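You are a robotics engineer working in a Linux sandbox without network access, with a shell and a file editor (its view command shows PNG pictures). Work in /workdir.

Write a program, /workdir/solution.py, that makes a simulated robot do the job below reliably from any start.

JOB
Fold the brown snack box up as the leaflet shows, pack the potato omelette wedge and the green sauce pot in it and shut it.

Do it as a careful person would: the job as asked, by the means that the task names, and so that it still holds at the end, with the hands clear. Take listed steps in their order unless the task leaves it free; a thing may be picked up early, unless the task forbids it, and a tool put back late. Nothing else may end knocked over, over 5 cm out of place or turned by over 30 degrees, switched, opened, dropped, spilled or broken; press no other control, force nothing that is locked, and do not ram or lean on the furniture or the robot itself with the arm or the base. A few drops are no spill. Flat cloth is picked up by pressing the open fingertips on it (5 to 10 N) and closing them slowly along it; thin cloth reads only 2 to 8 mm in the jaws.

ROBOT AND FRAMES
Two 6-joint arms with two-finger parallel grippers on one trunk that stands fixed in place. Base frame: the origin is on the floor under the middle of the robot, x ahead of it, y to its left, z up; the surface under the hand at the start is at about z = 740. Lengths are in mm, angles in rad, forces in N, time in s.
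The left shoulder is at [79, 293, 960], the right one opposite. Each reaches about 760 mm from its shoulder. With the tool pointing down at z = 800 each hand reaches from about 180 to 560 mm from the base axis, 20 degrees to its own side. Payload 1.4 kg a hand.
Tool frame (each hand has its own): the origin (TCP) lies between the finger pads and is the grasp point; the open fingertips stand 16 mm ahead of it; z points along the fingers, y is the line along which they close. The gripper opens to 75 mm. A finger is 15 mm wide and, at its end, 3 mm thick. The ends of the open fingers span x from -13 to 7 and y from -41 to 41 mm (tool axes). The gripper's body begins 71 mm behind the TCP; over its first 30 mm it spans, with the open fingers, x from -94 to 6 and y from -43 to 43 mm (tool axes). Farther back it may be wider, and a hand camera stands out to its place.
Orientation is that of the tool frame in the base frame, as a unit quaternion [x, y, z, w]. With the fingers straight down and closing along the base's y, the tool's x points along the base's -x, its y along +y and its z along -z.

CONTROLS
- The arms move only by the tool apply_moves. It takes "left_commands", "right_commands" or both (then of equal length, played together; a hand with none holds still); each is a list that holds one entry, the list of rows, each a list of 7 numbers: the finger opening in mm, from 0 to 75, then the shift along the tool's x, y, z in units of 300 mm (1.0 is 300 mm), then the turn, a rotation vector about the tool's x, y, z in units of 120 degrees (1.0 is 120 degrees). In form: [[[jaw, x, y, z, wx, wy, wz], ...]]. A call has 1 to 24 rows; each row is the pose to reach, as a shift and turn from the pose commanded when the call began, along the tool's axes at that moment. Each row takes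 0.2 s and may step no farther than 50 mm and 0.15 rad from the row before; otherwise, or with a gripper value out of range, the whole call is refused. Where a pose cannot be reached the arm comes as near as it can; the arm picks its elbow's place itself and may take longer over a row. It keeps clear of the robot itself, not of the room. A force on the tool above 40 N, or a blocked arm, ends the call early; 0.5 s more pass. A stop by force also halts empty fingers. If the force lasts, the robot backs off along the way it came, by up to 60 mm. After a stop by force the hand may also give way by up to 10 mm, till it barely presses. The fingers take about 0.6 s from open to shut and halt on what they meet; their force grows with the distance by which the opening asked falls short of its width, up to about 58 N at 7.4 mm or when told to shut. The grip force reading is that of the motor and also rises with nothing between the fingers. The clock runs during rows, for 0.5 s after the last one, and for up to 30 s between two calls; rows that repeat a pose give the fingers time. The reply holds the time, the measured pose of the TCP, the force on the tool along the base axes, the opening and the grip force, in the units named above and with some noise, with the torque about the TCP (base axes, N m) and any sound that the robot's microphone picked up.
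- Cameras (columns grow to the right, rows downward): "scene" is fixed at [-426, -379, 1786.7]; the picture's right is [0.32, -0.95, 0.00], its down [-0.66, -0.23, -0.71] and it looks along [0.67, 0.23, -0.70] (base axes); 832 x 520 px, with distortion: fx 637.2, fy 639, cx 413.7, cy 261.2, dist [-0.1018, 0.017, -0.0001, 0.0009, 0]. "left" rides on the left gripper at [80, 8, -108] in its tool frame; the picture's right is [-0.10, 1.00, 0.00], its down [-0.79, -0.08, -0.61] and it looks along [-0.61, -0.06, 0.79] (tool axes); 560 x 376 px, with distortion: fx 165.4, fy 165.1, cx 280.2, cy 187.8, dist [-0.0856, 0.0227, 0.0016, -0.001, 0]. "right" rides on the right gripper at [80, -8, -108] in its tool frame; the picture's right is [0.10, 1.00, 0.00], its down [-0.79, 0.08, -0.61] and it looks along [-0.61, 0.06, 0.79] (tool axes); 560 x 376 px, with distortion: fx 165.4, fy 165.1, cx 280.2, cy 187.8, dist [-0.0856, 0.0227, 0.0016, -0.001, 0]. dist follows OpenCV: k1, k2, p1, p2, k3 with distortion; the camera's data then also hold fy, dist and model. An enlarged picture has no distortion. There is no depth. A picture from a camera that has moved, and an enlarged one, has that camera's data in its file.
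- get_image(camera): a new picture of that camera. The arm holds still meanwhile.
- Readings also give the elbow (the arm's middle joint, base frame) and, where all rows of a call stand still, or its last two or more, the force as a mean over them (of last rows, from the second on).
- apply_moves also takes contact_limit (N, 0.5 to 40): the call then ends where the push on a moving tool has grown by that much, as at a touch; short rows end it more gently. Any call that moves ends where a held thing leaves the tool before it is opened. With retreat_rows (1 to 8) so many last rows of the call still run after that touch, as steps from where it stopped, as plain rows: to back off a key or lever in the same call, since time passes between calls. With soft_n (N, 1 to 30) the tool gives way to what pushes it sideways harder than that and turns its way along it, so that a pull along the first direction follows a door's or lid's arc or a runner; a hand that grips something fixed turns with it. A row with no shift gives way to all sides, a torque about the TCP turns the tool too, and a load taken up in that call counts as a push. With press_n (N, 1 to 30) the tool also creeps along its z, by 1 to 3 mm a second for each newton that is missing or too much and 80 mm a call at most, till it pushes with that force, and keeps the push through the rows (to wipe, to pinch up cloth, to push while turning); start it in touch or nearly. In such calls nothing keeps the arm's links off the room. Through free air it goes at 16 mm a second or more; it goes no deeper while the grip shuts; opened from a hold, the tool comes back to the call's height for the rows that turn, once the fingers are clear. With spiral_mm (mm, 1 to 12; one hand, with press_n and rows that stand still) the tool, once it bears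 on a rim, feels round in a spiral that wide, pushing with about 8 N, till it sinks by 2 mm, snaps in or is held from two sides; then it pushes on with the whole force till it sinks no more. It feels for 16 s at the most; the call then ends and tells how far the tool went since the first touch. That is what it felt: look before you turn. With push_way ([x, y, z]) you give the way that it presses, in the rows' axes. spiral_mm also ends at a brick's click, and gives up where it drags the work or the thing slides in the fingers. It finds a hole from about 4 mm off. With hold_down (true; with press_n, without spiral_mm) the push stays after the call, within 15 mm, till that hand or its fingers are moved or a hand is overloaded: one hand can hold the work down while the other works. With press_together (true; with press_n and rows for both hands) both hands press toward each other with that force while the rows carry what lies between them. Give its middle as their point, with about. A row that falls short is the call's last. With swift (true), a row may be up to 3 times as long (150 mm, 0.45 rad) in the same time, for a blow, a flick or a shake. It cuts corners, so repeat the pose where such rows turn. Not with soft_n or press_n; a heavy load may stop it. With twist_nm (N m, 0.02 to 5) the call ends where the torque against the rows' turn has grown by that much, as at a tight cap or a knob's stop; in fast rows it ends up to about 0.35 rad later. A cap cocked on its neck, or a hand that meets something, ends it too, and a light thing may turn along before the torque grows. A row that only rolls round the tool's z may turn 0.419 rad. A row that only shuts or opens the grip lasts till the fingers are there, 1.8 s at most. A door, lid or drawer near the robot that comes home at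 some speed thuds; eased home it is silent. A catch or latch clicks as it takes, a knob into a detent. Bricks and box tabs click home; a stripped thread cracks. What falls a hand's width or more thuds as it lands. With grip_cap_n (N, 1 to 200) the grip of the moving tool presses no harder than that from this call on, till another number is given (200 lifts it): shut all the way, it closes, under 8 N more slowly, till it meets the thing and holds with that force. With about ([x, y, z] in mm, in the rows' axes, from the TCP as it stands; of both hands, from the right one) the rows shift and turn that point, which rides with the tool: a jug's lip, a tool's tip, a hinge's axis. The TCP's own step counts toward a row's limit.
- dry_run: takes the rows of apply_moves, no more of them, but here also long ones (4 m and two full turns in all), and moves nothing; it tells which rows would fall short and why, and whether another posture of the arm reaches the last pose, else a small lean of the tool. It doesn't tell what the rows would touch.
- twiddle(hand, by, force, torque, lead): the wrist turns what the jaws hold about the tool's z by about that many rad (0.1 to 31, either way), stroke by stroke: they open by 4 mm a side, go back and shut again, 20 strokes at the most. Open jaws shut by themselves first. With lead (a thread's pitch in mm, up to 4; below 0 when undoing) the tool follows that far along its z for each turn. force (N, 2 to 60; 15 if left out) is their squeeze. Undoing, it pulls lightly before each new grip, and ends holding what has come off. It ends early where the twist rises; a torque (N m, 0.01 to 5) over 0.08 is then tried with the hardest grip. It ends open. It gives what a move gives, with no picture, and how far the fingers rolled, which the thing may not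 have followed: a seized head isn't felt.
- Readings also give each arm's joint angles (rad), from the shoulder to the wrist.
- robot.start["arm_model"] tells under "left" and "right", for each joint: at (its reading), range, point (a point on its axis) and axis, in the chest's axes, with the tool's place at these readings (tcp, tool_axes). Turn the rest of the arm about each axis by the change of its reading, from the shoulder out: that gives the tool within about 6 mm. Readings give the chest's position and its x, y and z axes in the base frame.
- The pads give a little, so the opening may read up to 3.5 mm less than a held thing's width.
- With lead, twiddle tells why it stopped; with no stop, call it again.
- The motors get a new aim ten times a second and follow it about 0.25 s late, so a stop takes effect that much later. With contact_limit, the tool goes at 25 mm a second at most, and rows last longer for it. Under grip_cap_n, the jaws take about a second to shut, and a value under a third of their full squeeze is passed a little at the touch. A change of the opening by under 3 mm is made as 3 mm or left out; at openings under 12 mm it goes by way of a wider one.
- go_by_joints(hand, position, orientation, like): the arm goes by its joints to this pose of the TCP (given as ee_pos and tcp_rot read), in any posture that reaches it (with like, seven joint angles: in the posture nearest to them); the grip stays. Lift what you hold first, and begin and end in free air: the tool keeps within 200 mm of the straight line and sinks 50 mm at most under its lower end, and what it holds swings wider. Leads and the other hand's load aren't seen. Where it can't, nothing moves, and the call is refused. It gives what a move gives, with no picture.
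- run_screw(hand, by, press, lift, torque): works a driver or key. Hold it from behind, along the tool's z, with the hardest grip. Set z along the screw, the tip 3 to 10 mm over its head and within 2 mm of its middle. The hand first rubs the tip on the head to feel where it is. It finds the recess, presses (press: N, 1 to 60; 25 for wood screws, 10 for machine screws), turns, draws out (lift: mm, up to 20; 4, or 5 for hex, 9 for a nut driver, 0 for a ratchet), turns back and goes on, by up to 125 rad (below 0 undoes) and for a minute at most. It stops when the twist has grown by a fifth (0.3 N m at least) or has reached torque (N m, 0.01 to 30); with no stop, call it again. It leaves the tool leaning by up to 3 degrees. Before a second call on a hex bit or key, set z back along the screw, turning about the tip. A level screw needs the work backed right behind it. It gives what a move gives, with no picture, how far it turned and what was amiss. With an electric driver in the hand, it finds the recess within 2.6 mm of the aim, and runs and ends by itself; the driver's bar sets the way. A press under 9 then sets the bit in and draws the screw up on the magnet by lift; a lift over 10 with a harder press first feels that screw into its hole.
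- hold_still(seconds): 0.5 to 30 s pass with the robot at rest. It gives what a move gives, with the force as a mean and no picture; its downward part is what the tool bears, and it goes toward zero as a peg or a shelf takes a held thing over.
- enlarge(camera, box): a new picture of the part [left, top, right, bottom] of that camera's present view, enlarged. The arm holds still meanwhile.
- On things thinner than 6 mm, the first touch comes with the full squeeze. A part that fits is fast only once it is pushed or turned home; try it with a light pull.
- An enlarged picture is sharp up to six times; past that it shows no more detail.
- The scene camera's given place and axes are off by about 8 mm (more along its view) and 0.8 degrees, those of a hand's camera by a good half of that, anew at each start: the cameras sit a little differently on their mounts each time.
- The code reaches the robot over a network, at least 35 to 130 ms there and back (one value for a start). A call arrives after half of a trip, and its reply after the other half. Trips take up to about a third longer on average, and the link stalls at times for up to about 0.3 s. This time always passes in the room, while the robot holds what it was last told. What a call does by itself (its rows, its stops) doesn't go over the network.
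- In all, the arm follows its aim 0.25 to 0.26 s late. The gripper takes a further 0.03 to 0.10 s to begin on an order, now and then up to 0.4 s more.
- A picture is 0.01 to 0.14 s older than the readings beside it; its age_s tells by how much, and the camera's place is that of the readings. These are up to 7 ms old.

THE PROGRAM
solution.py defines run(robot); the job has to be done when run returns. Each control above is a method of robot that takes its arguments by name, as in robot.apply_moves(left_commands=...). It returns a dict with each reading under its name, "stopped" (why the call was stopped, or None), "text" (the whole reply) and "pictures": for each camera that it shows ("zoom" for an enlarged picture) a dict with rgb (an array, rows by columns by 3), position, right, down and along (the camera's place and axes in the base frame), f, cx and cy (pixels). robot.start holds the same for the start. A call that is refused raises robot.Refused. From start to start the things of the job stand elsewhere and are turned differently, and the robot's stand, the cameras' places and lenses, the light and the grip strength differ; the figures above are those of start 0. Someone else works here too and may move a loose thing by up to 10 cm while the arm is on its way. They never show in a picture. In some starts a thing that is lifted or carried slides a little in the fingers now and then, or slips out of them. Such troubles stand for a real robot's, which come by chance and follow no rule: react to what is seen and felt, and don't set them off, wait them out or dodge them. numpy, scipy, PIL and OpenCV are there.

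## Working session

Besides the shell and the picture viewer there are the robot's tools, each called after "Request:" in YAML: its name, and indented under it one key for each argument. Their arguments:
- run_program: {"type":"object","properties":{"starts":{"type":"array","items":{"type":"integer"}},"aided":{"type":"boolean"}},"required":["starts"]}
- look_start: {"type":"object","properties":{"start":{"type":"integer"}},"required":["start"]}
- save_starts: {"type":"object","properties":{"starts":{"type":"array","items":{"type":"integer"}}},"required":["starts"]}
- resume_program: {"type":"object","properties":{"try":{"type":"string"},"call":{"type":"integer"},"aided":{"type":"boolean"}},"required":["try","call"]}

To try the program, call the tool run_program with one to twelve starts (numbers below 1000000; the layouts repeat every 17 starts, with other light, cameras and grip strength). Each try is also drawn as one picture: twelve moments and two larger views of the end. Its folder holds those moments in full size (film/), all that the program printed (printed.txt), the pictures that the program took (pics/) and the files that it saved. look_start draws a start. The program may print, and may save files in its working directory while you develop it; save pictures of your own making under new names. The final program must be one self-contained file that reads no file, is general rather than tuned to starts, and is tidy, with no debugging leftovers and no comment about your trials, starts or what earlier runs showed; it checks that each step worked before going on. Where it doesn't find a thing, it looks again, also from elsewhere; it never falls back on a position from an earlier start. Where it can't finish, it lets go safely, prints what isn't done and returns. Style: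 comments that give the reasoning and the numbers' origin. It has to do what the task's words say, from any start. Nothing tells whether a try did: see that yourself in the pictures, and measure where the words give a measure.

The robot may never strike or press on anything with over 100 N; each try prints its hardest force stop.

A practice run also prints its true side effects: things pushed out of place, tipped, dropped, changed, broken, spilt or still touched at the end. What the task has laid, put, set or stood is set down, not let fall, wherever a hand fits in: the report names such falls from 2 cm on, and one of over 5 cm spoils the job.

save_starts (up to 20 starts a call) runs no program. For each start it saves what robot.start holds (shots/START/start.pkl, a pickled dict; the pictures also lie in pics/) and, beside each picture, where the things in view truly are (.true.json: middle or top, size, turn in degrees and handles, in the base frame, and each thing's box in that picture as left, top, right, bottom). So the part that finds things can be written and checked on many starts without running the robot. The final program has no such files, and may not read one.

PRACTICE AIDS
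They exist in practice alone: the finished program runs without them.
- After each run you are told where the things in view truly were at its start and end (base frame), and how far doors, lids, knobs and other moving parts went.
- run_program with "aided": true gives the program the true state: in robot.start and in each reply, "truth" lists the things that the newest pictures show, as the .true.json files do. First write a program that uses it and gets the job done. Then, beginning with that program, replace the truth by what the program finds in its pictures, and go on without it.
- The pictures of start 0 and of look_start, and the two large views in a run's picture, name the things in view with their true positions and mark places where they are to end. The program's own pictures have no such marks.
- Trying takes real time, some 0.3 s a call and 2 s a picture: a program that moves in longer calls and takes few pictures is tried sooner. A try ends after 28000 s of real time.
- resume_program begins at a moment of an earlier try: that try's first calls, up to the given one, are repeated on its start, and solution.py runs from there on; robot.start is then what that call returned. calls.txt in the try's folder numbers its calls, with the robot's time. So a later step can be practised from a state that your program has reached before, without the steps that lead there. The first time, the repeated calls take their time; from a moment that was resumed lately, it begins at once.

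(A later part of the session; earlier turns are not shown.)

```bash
                if angles[wall] < 88 and angles[ear] < 45:
                    return self.lift if angles[wall] < 5 else self.fold, wall
            for ear in ('ear+', 'ear-'):
                if angles[ear] < 72:
                    return self.fold_ear, ear
            return (self.lift, 'inner') if angles['front'] + angles['top'] + angles['inner'] < 6 else (self.fold_front,)
        if not self.packed:
            if angles['flap'] < 85 and angles['back'] < 6:
                return self.lift if angles['flap'] < 5 else self.fold, 'flap'
            if not self.raised_once or apply(panel_frames(angles)['flap'], [0, -294.6, 0])[1] > -20:
                return self.raise_lid,
        for name in GRIP:
            if name not in self.packed:
                return self.pack, name
        return (self.shut,) if angles['back'] + angles['lid'] < 174 else None

    def recover(self):
        """Get both hands off the box without dropping anything, and look at it all again."""
        if self.load:
            arm, name, taken = self.load
            if arm.opening > GRIP[name][0] - 15:
                self.travel(arm, shift(taken, 100 * UP), pace=.5)
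                self.go(arm, [shift(taken, 15 * UP), taken], step=8, hold=2)
                self.release_load(arm)
            self.load = None
        for arm in self.arms:
            if arm.aim[2, 3] < TABLE + 190:
                self.let_go(arm, min(75, arm.opening + 16) if arm.opening > 1.5 else 0)
        self.survey()
        self.follow(self.overview)
        for name in set(GRIP) - self.packed:
            self.find_thing(name, self.overview, (520, 100), 340)

    def work(self):
        tries = collections.Counter()
        self.prepare()
        for step, *arguments in iter(self.next_step, None):
            title = ' '.join([step.__name__, *arguments])
            tries[title] += 1
            if tries[title] > 6:
                raise Stuck(f'{title} keeps failing')
            try:
                step(*arguments)
            except Setback as why:
                print(f'{title}: {why}')
                self.recover()


def run(robot):
    job = Job(robot)
    try:
        job.work()
    except (Stuck, Setback) as why:
        print('Not done:', why)
    for arm in job.arms:
        job.go_home(arm)
E
python - <<'E'
s=open('d_eyes.py').read()
s=s.replace('''    def follow(self, views):''','''    def follow(self, views, shifted=1):''').replace("self.doubt(BOX_PART, [2, 2, .5])","self.doubt(BOX_PART, np.multiply([2, 2, .5], shifted))")
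s=s.replace("""        if score > .1:
            self.things[name] = shift(place, base * UP)
""","""        self.things.pop(name, None)
        if score > .3:
            self.things[name] = shift(place, base * UP)
""")
open('d_eyes.py','w').write(s)
E
cat > dry.py <<'E'
# offline: the whole job on a kinematic stand-in, with every step assumed to work
import sys,time,pickle,traceback
for f in ('a_geo','b_arm','c_room','d_eyes','e_strokes','f_hands','g_job'): exec(compile(open(f+'.py').read(),f+'.py','exec'))
from scipy.spatial.transform import Rotation
np.set_printoptions(precision=1,suppress=True,linewidth=200)
LAY=pickle.load(open('lay40.pkl','rb')); VERB=0
class Fake:
    def __init__(s,k):
        s.start=pickle.load(open(f'../shots/{k}/start.pkl','rb')); s.o=dict(s.start,text=''); s.a={h:Arm(h,s.start) for h in HANDS}; s.n=0; s.t=0; s.pics=0
    def apply_moves(s,**kw):
        s.n+=1; s.o=dict(s.o,stopped=None,text='heard click click'); s.t+=.6+.2*len(kw.get('left_commands',kw.get('right_commands'))[0])
        for h in HANDS:
            if h+'_commands' in kw:
                r=kw[h+'_commands'][0][-1]; a=s.g.arms[h=='right']; T=a.nominal(a.q_aim)[0]@inv(TIP)
                s.o[h+'_ee_pos']=T[:3,3].tolist(); s.o[h+'_tcp_rot']=Rotation.from_matrix(T[:3,:3]).as_quat().tolist()
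                if 'grip_cap_n' in kw: s.w={8:52,3:41,25:6,4:6,15:2}.get(kw['grip_cap_n'],0),h
                s.o[h+'_opening']=max(r[0],s.w[0] if s.w[1]==h else 0); s.o[h+'_joint angles']=np.insert(a.q_aim,2,0).tolist()
        return s.o
    w=0,''
    class Refused(Exception): pass
    def go_by_joints(s,**k): return s.o
    def hold_still(s,seconds): s.t+=seconds; return s.o
class V: pass
class Dry(Job):
    def snap(s,arm): v=V(); v.arm=arm; s.robot.pics+=1; return v
    def follow(s,*a): pass
    def measure(s,views,ranges):
        if not views: print('  NOVIEW',list(ranges))
    def find_thing(s,*a): pass
    def prepare(s):
        for arm in sorted(s.arms,key=lambda arm:-arm.side*arm.aim[1,3]): s.travel(arm,s.raised(arm,arm.q[0]),75); s.go_home(arm)
        s.__dict__.update(pickle.loads(pickle.dumps(LAY[s.k]))); s.log=[]
    def recover(s): raise Stuck('setback')
    def drag(s,goal): super().drag(goal); s.log.append('D'+str(flat(s.box).round().astype(int).tolist()).replace(' ',''))
    def park(s,name,b): super().park(name,b); s.log.append(f'P{name[0]}'+str(flat(s.things[name])[:2].round().astype(int).tolist()).replace(' ',''))
    def arrange(s,*d):
        t=time.time(); p=super().arrange(*d); f=sys._getframe(1); s.log.append(f"{f.f_code.co_name.replace('fold_','')}{f.f_locals.get('name','')[-2:]}:{p.arm.name[0].upper()}{p.room:.0f}"+(f'({time.time()-t:.0f}s)' if time.time()-t>6 else '')); return p
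    def take_up(s,arm,name,grip,h): s.log.append(f'{name}:{arm.name[0].upper()}{lean(grip):.0f}'); super().take_up(arm,name,grip,h)
def agreement(v,e,grid): return np.where(grid[...,0]*(1 if abs(G.edge[0][1])>.3 else 0)+grid[...,1]>(940 if abs(G.edge[0][1])>.3 else 330),1,-1).astype('f4')
if __name__=='__main__':
  for k in sys.argv[1:]:
    t=time.time(); r=Fake(int(k)); G=r.g=Dry(r); G.k=int(k)
    try: G.work(); end='OK'
    except Stuck as e: end='STUCK '+str(e)
    except Exception: traceback.print_exc(); end='ERR'
    print(k,end,flat(LAY[G.k]['box']).round(),'calls',r.n,'pics',r.pics,'sim',round(r.t),'cpu',round(time.time()-t),'\n   ',*G.log,flush=True)
E
export OMP_NUM_THREADS=1 OPENBLAS_NUM_THREADS=1; timeout 500 python dry.py 13
```

```text
13 ERR [331. -86. -44.] calls 22 pics 5 sim 62 cpu 2 
    liftl+:R15 foldl+:R18Traceback (most recent call last):
  File "/workdir/src/dry.py", line 43, in <module>
    try: G.work(); end='OK'
         ~~~~~~^^
  File "g_job.py", line 298, in work
    step(*arguments)
    ~~~~^^^^^^^^^^^^
  File "g_job.py", line 46, in lift
    plan = self.arrange([(pinches(name, self.angles, 2.3),)])
  File "/workdir/src/dry.py", line 37, in arrange
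    t=time.time(); p=super().arrange(*d); f=sys._getframe(1); s.log.append(f"{f.f_code.co_name.replace('fold_','')}{f.f_locals.get('name','')[-2:]}:{p.arm.name[0].upper()}{p.room:.0f}"+(f'({time.time()-t:.0f}s)' if time.time()-t>6 else '')); return p
                     ~~~~~~~~~~~~~~~^^^^
  File "f_hands.py", line 139, in arrange
    self.park(name, on_the_way)
    ~~~~~~~~~^^^^^^^^^^^^^^^^^^
  File "/workdir/src/dry.py", line 35, in park
    def park(s,name,b): super().park(name,b); s.log.append(f'P{name[0]}'+str(flat(s.things[name])[:2].round().astype(int).tolist()).replace(' ',''))
                        ~~~~~~~~~~~~^^^^^^^^
  File "f_hands.py", line 242, in park
    if not self.carry(name, places, np.repeat(cost[best], 8)):
           ~~~~~~~~~~^^^^^^^^^^^^^^^^^^^^^^^^^^^^^^^^^^^^^^^^
  File "f_hands.py", line 259, in carry
    options += [(score, arm, grips[puts.tags[k][0]], places[puts.tags[k][1]])] * (room > -3)
               ~~~~~~~~~~~~~~~~~~~~~~~~~~~~~~~~~~~~~~~~~~~~~~~~~~~~~~~~~~~~~~~~^~~~~~~~~~~~~
TypeError: can't multiply sequence by non-int of type 'numpy.bool'
```

```bash
cd /workdir; ls; ls src; wc -l src/*.py
```

```text
dev
pics
runs
shots
solution.py
src
start0
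view_all.py
a_geo.py
b_arm.py
c_room.py
d_eyes.py
data40.py
dry.py
e_strokes.py
f_hands.py
fit40.pkl
g_job.py
lay40.pkl
mk.sh
show40.py
sim.py
t.py
t2.py
x_data.py
   192 src/a_geo.py
   218 src/b_arm.py
   241 src/c_room.py
   363 src/d_eyes.py
    14 src/data40.py
    46 src/dry.py
   240 src/e_strokes.py
   300 src/f_hands.py
   311 src/g_job.py
     7 src/show40.py
    26 src/sim.py
    10 src/t.py
    15 src/t2.py
    31 src/x_data.py
  2014 total
```

```bash
cd /workdir/src; cat a_geo.py b_arm.py
```

```text
"""Fold the flat snack box, pack the omelette wedge and the sauce pot, and shut the lid.

The box is a chain of rigid panels. One filter fits that model to the hand cameras' pictures and so
follows the box's place, every crease's angle and the arms' own errors. Each step is chosen from the
angles last seen, so a step that did not work is done again. Lengths are in mm, forces in N, crease
angles in degrees. Poses are 4 x 4 matrices; a hand's pose is that of the middle of its fingertips.
"""
import collections
import math

import cv2
import numpy as np

HANDS = ('left', 'right')
TABLE = 740.0
UP = np.array([0, 0, 1.0])
rad = math.radians


class Setback(Exception):
    """A step cannot go on as planned; the hands withdraw and the job is looked at afresh."""


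class Stuck(Exception):
    """The job cannot be finished."""


# ------------------------------------------------------------------ geometry

def sind(angle):
    return math.sin(rad(angle))


def cosd(angle):
    return math.cos(rad(angle))


def norm(v):
    return np.linalg.norm(v, axis=-1)


def unit(v):
    v = np.asarray(v, float)
    return v / (norm(v)[..., None] + 1e-12)


def rot(vector):
    return cv2.Rodrigues(np.array(vector, float))[0]


def turn(x=0, y=0, z=0):
    """The rotation whose vector is given in degrees."""
    return rot(np.radians([x, y, z]))


def rot_vector(R):
    w = np.array([R[2, 1] - R[1, 2], R[0, 2] - R[2, 0], R[1, 0] - R[0, 1]]) / 2
    sine, cosine = norm(w), (np.trace(R) - 1) / 2
    if sine < 1e-4 and cosine < 0:
        return cv2.Rodrigues(R)[0][:, 0]
    return w * (math.atan2(sine, cosine) / sine if sine > 1e-9 else 1)


def nearest_rotation(columns):
    U, _, V = np.linalg.svd(np.array(columns, float).T)
    return U @ V


def axes(z, x):
    z = unit(z)
    x = unit(x - z * np.dot(x, z))
    return np.c_[x, np.cross(z, x), z]


def pose(place, R=np.eye(3)):
    """One pose, or an array of them where places or rotations are stacked."""
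    place = np.asarray(place, float)
    T = np.zeros(np.broadcast_shapes(place.shape[:-1], R.shape[:-2]) + (4, 4))
    T[..., :3, :3], T[..., :3, 3], T[..., 3, 3] = R, place, 1
    return T


def on_table(x, y, yaw=0):
    return pose([x, y, TABLE], turn(z=yaw))


def flat(T):
    """The reverse of on_table."""
    return np.array([T[0, 3], T[1, 3], math.degrees(math.atan2(T[1, 0], T[0, 0]))])


def inv(T):
    return pose(-T[:3, :3].T @ T[:3, 3], T[:3, :3].T)


def apply(T, points):
    return np.asarray(points, float) @ np.swapaxes(T[..., :3, :3], -1, -2) + (
        T[:3, 3] if T.ndim == 2 else T[..., None, :3, 3])


def shift(T, by):
    T = T.copy()
    T[..., :3, 3] += by
    return T


def about(point, vector):
    R = rot(vector)
    return pose(point - R @ np.asarray(point, float), R)


def between(A, B, part):
    R = A[:3, :3] @ rot(rot_vector(A[:3, :3].T @ B[:3, :3]) * part)
    return pose(A[:3, 3] + (B[:3, 3] - A[:3, 3]) * part, R)


def distance(A, B):
    """The shift (mm) and the turn (rad) between two poses."""
    return norm(A[:3, 3] - B[:3, 3]), norm(rot_vector(A[:3, :3].T @ B[:3, :3]))


# ------------------------------------------------------------------ the box and the things
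# Box frame: origin under the middle of the floor, y toward the front wall, z up.
# The outlines are the die-cut's, measured on the flat blank.

CARD = 1.6


def mirrored(*half):
    return list(half) + [(-x, y) for x, y in half[::-1]]


def sided(sign, *corners):
    return [(sign * x, y) for x, y in corners][::sign]


# name: (parent, a point on the crease, direction away from the crease, outline anticlockwise)
WALL = (81, -59.6), (142.6, -59.6), (142.6, 59.6), (81, 59.6)
EAR = (82.5, 59.6), (141.2, 59.6), (141.2, 99.5), (131.5, 118.8), (82.5, 118.8)
PANELS = {
    'floor': (None, None, None, mirrored((81, -62), (81, 62))),
    'wall+': ('floor', (81, 0), (1, 0), sided(1, *WALL)),
    'wall-': ('floor', (-81, 0), (-1, 0), sided(-1, *WALL)),
    'ear+': ('wall+', (0, 59.6), (0, 1), sided(1, *EAR)),
    'ear-': ('wall-', (0, 59.6), (0, 1), sided(-1, *EAR)),
    'front': ('floor', (0, 62), (0, 1), mirrored((82, 62), (82, 124))),
    'top': ('front', (0, 124), (0, 1), mirrored((78.7, 124), (78.7, 129))),
    'inner': ('top', (0, 129), (0, 1), mirrored((78.5, 129), (75.5, 188.2))),
    'back': ('floor', (0, -62), (0, -1), mirrored((80.6, -124), (80.6, -62))),
    'lid': ('back', (0, -124), (0, -1), mirrored((77.2, -241), (77.2, -124))),
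    'flap': ('lid', (0, -241), (0, -1), mirrored((61.4, -294.6), (73.1, -241))),
}
NAMES = list(PANELS)
CREASES = NAMES[1:]
OUTLINES = {name: np.array(panel[3], float) for name, panel in PANELS.items()}

# Footprints in each thing's own frame. The pot is 54 across its lid; the wedge is a sector of
# radius 75 and 38 degrees whose origin is its centre of weight, 47 from the point.
HEIGHT = {'pot': 25, 'wedge': 24}
FOOTPRINT = {
    'pot': np.array([(27 * cosd(a), 27 * sind(a), 0) for a in range(0, 360, 20)]),
    'wedge': np.array([(-47, 0, 0)] + [(75 * cosd(a) - 47, 75 * sind(a), 0) for a in (-19, -9, 0, 9, 19)]),
}


def panel_frames(angles):
    """For each panel, the pose that takes it from the flat blank to its folded place."""
    frames = {'floor': np.eye(4)}
    for name in CREASES:
        parent, point, (dx, dy), _ = PANELS[name]
        frames[name] = frames[parent] @ about([*point, CARD / 2], np.array([dy, -dx, 0]) * rad(angles.get(name, 0)))
    return frames


def panel_corners(angles):
    frames = panel_frames(angles)
    return [apply(frames[name], np.c_[xy, np.full(len(xy), CARD / 2)]) for name, xy in OUTLINES.items()]


def panel_distance(name, frame, points):
    local = apply(inv(frame), points)
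    beside = np.maximum(np.maximum(OUTLINES[name].min(0) - local[..., :2], local[..., :2] - OUTLINES[name].max(0)), 0)
    return np.sqrt((beside ** 2).sum(-1) + (local[..., 2] - CARD / 2) ** 2) - CARD / 2


def crease_frame(name):
    """A frame on the middle of a crease of the flat blank, x across the panel; and the panel's width."""
    _, point, across, _ = PANELS[name]
    middle = OUTLINES[name].mean(0)
    origin = middle + np.dot(point - middle, across) * np.array(across)
    return pose([*origin, 0], axes(UP, [*across, 0])), ((OUTLINES[name] - origin) @ across).max()


# ------------------------------------------------------------------ the arms

JOINTS = [0, 1, 3, 4, 5, 6]  # the third of the seven readings is a joint that this arm lacks
TIP = pose([0, 0, 16])  # the fingertips from the TCP
CAMERA = pose([80, 0, -124])  # the hand camera from the fingertips
# The joints' servos: stiffness (N m per rad) and the lead that overcomes their friction (rad).
STIFFNESS = np.array([80, 80, 80, 10, 10, 10])
FRICTION = np.array([5, 11, 11, 7, 4, 5]) / 1000
# What the motor readings miss, as the hand cameras show it: bending (rad per N m), and play that
# is taken up against the last motion and by the arm's weight (rad).
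BENDING = np.array([0, .52, .42, 6, 1.1, 0]) / 1000
PLAY = np.array([2.6, .74, .15, .43, 1, 1]) / 1000
SAG = np.array([0, 2.2, 0, 2.8, 3.8, 0]) / 1000
LINK_KG = np.array([1.47, .98, .47, .35, .6])
# The spread of the errors that are new at each start: joint zeros, the camera's mount (shift, turn)
# and the arm's foot (shift, tilt).
ERROR_SPREAD = np.array([.01, .01, .01, .03, .03, .05] + [4] * 3 + [.005] * 3 + [8, 4, 2.5, .004, .004, 1e-4])


class Arm:
    """Kinematics of one arm, its estimated errors, and what it was last told."""

    def __init__(self, name, start):
        model, chest = start['arm_model'][name], np.array([0, 0, 960])
        self.name, self.side = name, 1 if name == 'left' else -1
        self.q0 = np.array(model['at'])[JOINTS]
        self.points = np.array(model['point'])[JOINTS] + chest
        self.axes = unit(np.array(model['axis'])[JOINTS])
        self.low, self.high = np.array(model['range'])[JOINTS].T
        self.tips0 = pose(model['tcp'] + chest, nearest_rotation(model['tool_axes'])) @ TIP
        self.errors = np.zeros(len(ERROR_SPREAD))
        self.way = np.zeros(6)  # which way each joint last turned, -1 to 1
        self.read(start)
        self.jaw = self.opening
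        self.restart()

    def read(self, reply):
        x, y, z, w = unit(reply[self.name + '_tcp_rot'])
        vector = unit([x, y, z]) * 2 * math.atan2(norm([x, y, z]), w)
        self.reading = pose(reply[self.name + '_ee_pos'], rot(vector)) @ TIP
        self.q = np.array(reply[self.name + '_joint angles'])[JOINTS]
        self.opening = reply[self.name + '_opening']

    def restart(self):
        """Go on from where the arm is."""
        self.command, self.q_aim, self.aim = self.reading, self.q.copy(), self.tips()
        self.push, self.anchored = np.zeros(3), False

    def nominal(self, q):
        """The fingertips' pose and the joints' points and axes, as the robot reckons them."""
        R, t, points, axes_now = np.eye(3), np.zeros(3), np.empty((6, 3)), np.empty((6, 3))
        for i in range(6):
            points[i], axes_now[i] = R @ self.points[i] + t, R @ self.axes[i]
            R = R @ rot(self.axes[i] * (q[i] - self.q0[i]))
            t = points[i] - R @ self.points[i]
        return pose(t, R) @ self.tips0, points, axes_now

    def slack(self, q, way):
        """How far the links have turned beyond the motors."""
        T, P, A = self.nominal(q)
        centres = np.array([*(P[1:4] + P[2:5]) / 2, P[5], apply(T, [-35, 0, -106])])
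        load = np.zeros(6)
        for i in range(1, 6):
            lever = LINK_KG[i - 1:] @ (centres[i - 1:] - P[i])
            load[i] = .00981 * (lever[0] * A[i, 1] - lever[1] * A[i, 0])
        return BENDING * load + SAG * np.tanh(load / .15) - PLAY * way

    def foot(self, errors):
        # The stand gives under the arm: on average 2 mm down and 0.015 rad of tilt.
        return pose(errors[12:15] - 2 * UP) @ about(self.points[0], errors[15:] + [0, -.015, 0])

    def real(self, q, errors=None, slack=None):
        """As nominal, but where things truly are."""
        errors = self.errors if errors is None else errors
        T, P, A = self.nominal(q + errors[:6] + (self.slack(q, self.way) if slack is None else slack))
        T[:3, 3] -= 1.65 * (unit(P[2] - P[1]) + unit(P[3] - P[2]))  # both long links are that much short
        foot = self.foot(errors)
        return foot @ T, apply(foot, P), A @ foot[:3, :3].T

    def tips(self):
        """Where the fingertips are now."""
        return self.real(self.q)[0] @ inv(self.nominal(self.q)[0]) @ self.reading

    def joints_near(self, T, q):
        """Damped Newton steps from q to the joints for the true pose T; and the miss (1 rad as 200 mm)."""
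        for _ in range(20):
            now, P, A = self.real(q)
            miss = np.r_[T[:3, 3] - now[:3, 3], 200 * rot_vector(T[:3, :3] @ now[:3, :3].T)]
            if norm(miss) < .05:
                break
            J = np.c_[np.cross(A, now[:3, 3] - P), 200 * A].T
            step = np.linalg.solve(J.T @ J + 25 * np.eye(6), J.T @ miss)
            q = np.clip(q + step * min(1, .5 / (abs(step).max() + 1e-9)), self.low, self.high)
        return q, norm(miss)

    def command_for(self, q, push):
        """The pose to ask for so that the soft joints come to q and the fingertips push as given."""
        T, P, A = self.nominal(q)
        torque = np.cross(A, T[:3, 3] - P) @ push / 1000
        return self.nominal(q + self.way * FRICTION + torque / STIFFNESS)[0]

    def posture(self, T):
        """In closed form, for any array of poses: the joints, the reach to spare (mm), and points on the links.

        The lengths are those of the robot's arm model: upper arm, forearm and the wrist's offsets.
        """
        foot, shoulder, upper, fore = self.foot(self.errors), np.array([*self.points[0][:2], 960]), 262.3, 250.6
        T = inv(foot) @ T
        x, z = T[..., :3, 0], T[..., :3, 2]
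        wrist = T[..., :3, 3] - 44 * x - 182.3 * z
        out = unit((wrist - shoulder) * [1, 1, 0])
        pitch = np.arctan2((z * out).sum(-1), z[..., 2]) % (2 * np.pi)
        swing = np.arcsin(np.clip((z * np.cross(UP, out)).sum(-1), -1, 1))
        link = np.cos(pitch)[..., None] * out - np.sin(pitch)[..., None] * UP
        roll = np.arctan2((x * np.cross(z, link)).sum(-1), (x * link).sum(-1))
        far = ((wrist - shoulder) * out).sum(-1) - 20 - 74 * np.sin(pitch)
        high = wrist[..., 2] - shoulder[2] - 74 * np.cos(pitch)
        span = np.hypot(far, high)
        bend = np.arccos(np.clip((span ** 2 - upper ** 2 - fore ** 2) / (2 * upper * fore), -1, 1))
        lift = np.arctan2(far, high) - np.arctan2(fore * np.sin(bend), upper + fore * np.cos(bend))
        q = np.stack([-self.side * np.arctan2(out[..., 1], out[..., 0]), lift, bend + .24, pitch - lift - bend - .24,
                      np.pi / 2 + self.side * swing, -self.side * roll], -1) - self.errors[:6]
        spare = np.minimum(upper + fore - 6 - span, (np.minimum(q - self.low, self.high - q).min(-1) - .05) * 200)
        root = shoulder + 20 * out
        elbow = root + upper * (out * np.sin(lift)[..., None] + UP * np.cos(lift)[..., None])
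        end = root + out * far[..., None] + UP * high[..., None]
        links = [wrist + 55 * link, wrist + 80 * link, end, end + 30 * link]
        links += [elbow + (end - elbow) * t for t in (0, .2, .4, .6, .8)]
        return q, spare, apply(foot, np.stack(links, -2))


class Rig:
    """Moves the arms along true poses."""

    def __init__(self, robot):
        self.robot, self.heard = robot, ''
        self.arms = [Arm(name, robot.start) for name in HANDS]

    def other(self, arm):
        return self.arms[arm is self.arms[0]]

    def take(self, reply):
        self.heard += ' '.join(line for line in reply['text'].split('\n') if 'heard' in line)
        for arm in self.arms:
            arm.read(reply)

    def wait(self, seconds):
        self.take(self.robot.hold_still(seconds=seconds))

    def anchor(self, arm):
        """Rows count from the commanded pose, which is not reported; go_by_joints sets it to a known one."""
        T = arm.command @ inv(TIP)
        vector = rot_vector(T[:3, :3])
        quaternion = [*(unit(vector) * math.sin(norm(vector) / 2)).tolist(), math.cos(norm(vector) / 2)]
        try:
            self.take(self.robot.go_by_joints(hand=arm.name, position=T[:3, 3].tolist(), orientation=quaternion,
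                                              like=np.insert(arm.q, 2, 0).tolist()))
        except self.robot.Refused:
            return
        arm.anchored = True

    def go(self, arm, path, **options):
        self.go_together({arm: path}, **options)

    def go_together(self, paths, step=20, twist=.1, hold=1, **options):
        """Follow paths of equal length. A waypoint is a pose, or (pose, jaw) or (pose, jaw, push).

        A row takes 0.2 s, so step (mm) and twist (rad) set the speed; hold repeats the last row.
        """
        rows = {arm: [] for arm in paths}
        for waypoints in zip(*paths.values()):
            waypoints = [w if isinstance(w, tuple) else (w,) for w in waypoints]
            longest = np.max([distance(arm.aim, w[0]) for arm, w in zip(paths, waypoints)], 0)
            count = max(1, math.ceil((longest / [step, twist]).max() - .01))
            for arm, w in zip(paths, waypoints):
                jaw = w[1] if len(w) > 1 else arm.jaw
                push = w[2] if len(w) > 2 else np.zeros(3)
                for part in np.arange(1, count + 1) / count:
                    q, miss = arm.joints_near(between(arm.aim, w[0], part), arm.q_aim)
                    if miss > 25:
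                        self.abort(paths, f'the {arm.name} hand cannot reach its way')
                    arm.way, arm.q_aim = np.clip(arm.way + (q - arm.q_aim) / .002, -1, 1), q
                    command = arm.command_for(q, arm.push + (push - arm.push) * part)
                    rows[arm].append((command, arm.jaw + (jaw - arm.jaw) * part))
                arm.aim, arm.jaw, arm.push = w[0], jaw, push
        self.play(rows, hold, options)

    def play(self, rows, hold, options):
        """Cut the rows to the robot's limits (50 mm and 0.15 rad a row, 24 rows a call) and send them."""
        short, last = {arm: [] for arm in rows}, {arm: arm.command for arm in rows}
        for row in zip(*rows.values()):
            longest = np.max([distance(last[arm] @ inv(TIP), T @ inv(TIP)) for arm, (T, _) in zip(rows, row)], 0)
            count = max(1, math.ceil((longest / [46, .14]).max()))
            for arm, (T, jaw) in zip(rows, row):
                short[arm] += [(between(last[arm], T, (i + 1) / count), jaw) for i in range(count)]
                last[arm] = T
        for own in short.values():
            own += own[-1:] * hold
        size = math.ceil(len(own) / math.ceil(len(own) / 24))
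        for first in range(0, len(own), size):
            commands = {}
            for arm in rows:
                moves = [(TIP @ inv(arm.command) @ T @ inv(TIP), jaw) for T, jaw in short[arm][first:first + size]]
                commands[arm.name + '_commands'] = [[
                    np.r_[np.clip(jaw, 0, 75), D[:3, 3] / 300, rot_vector(D[:3, :3]) / rad(120)].tolist()
                    for D, jaw in moves]]
                arm.command = short[arm][first:first + size][-1][0]
            reply = self.robot.apply_moves(**commands, **options)
            self.take(reply)
            if reply['stopped'] or 'out of reach' in reply['text']:
                self.abort(rows, f"a move fell short ({reply['stopped'] or 'out of reach'})")

    def abort(self, arms, why):
        for arm in arms:
            arm.restart()
        raise Setback(why)
```

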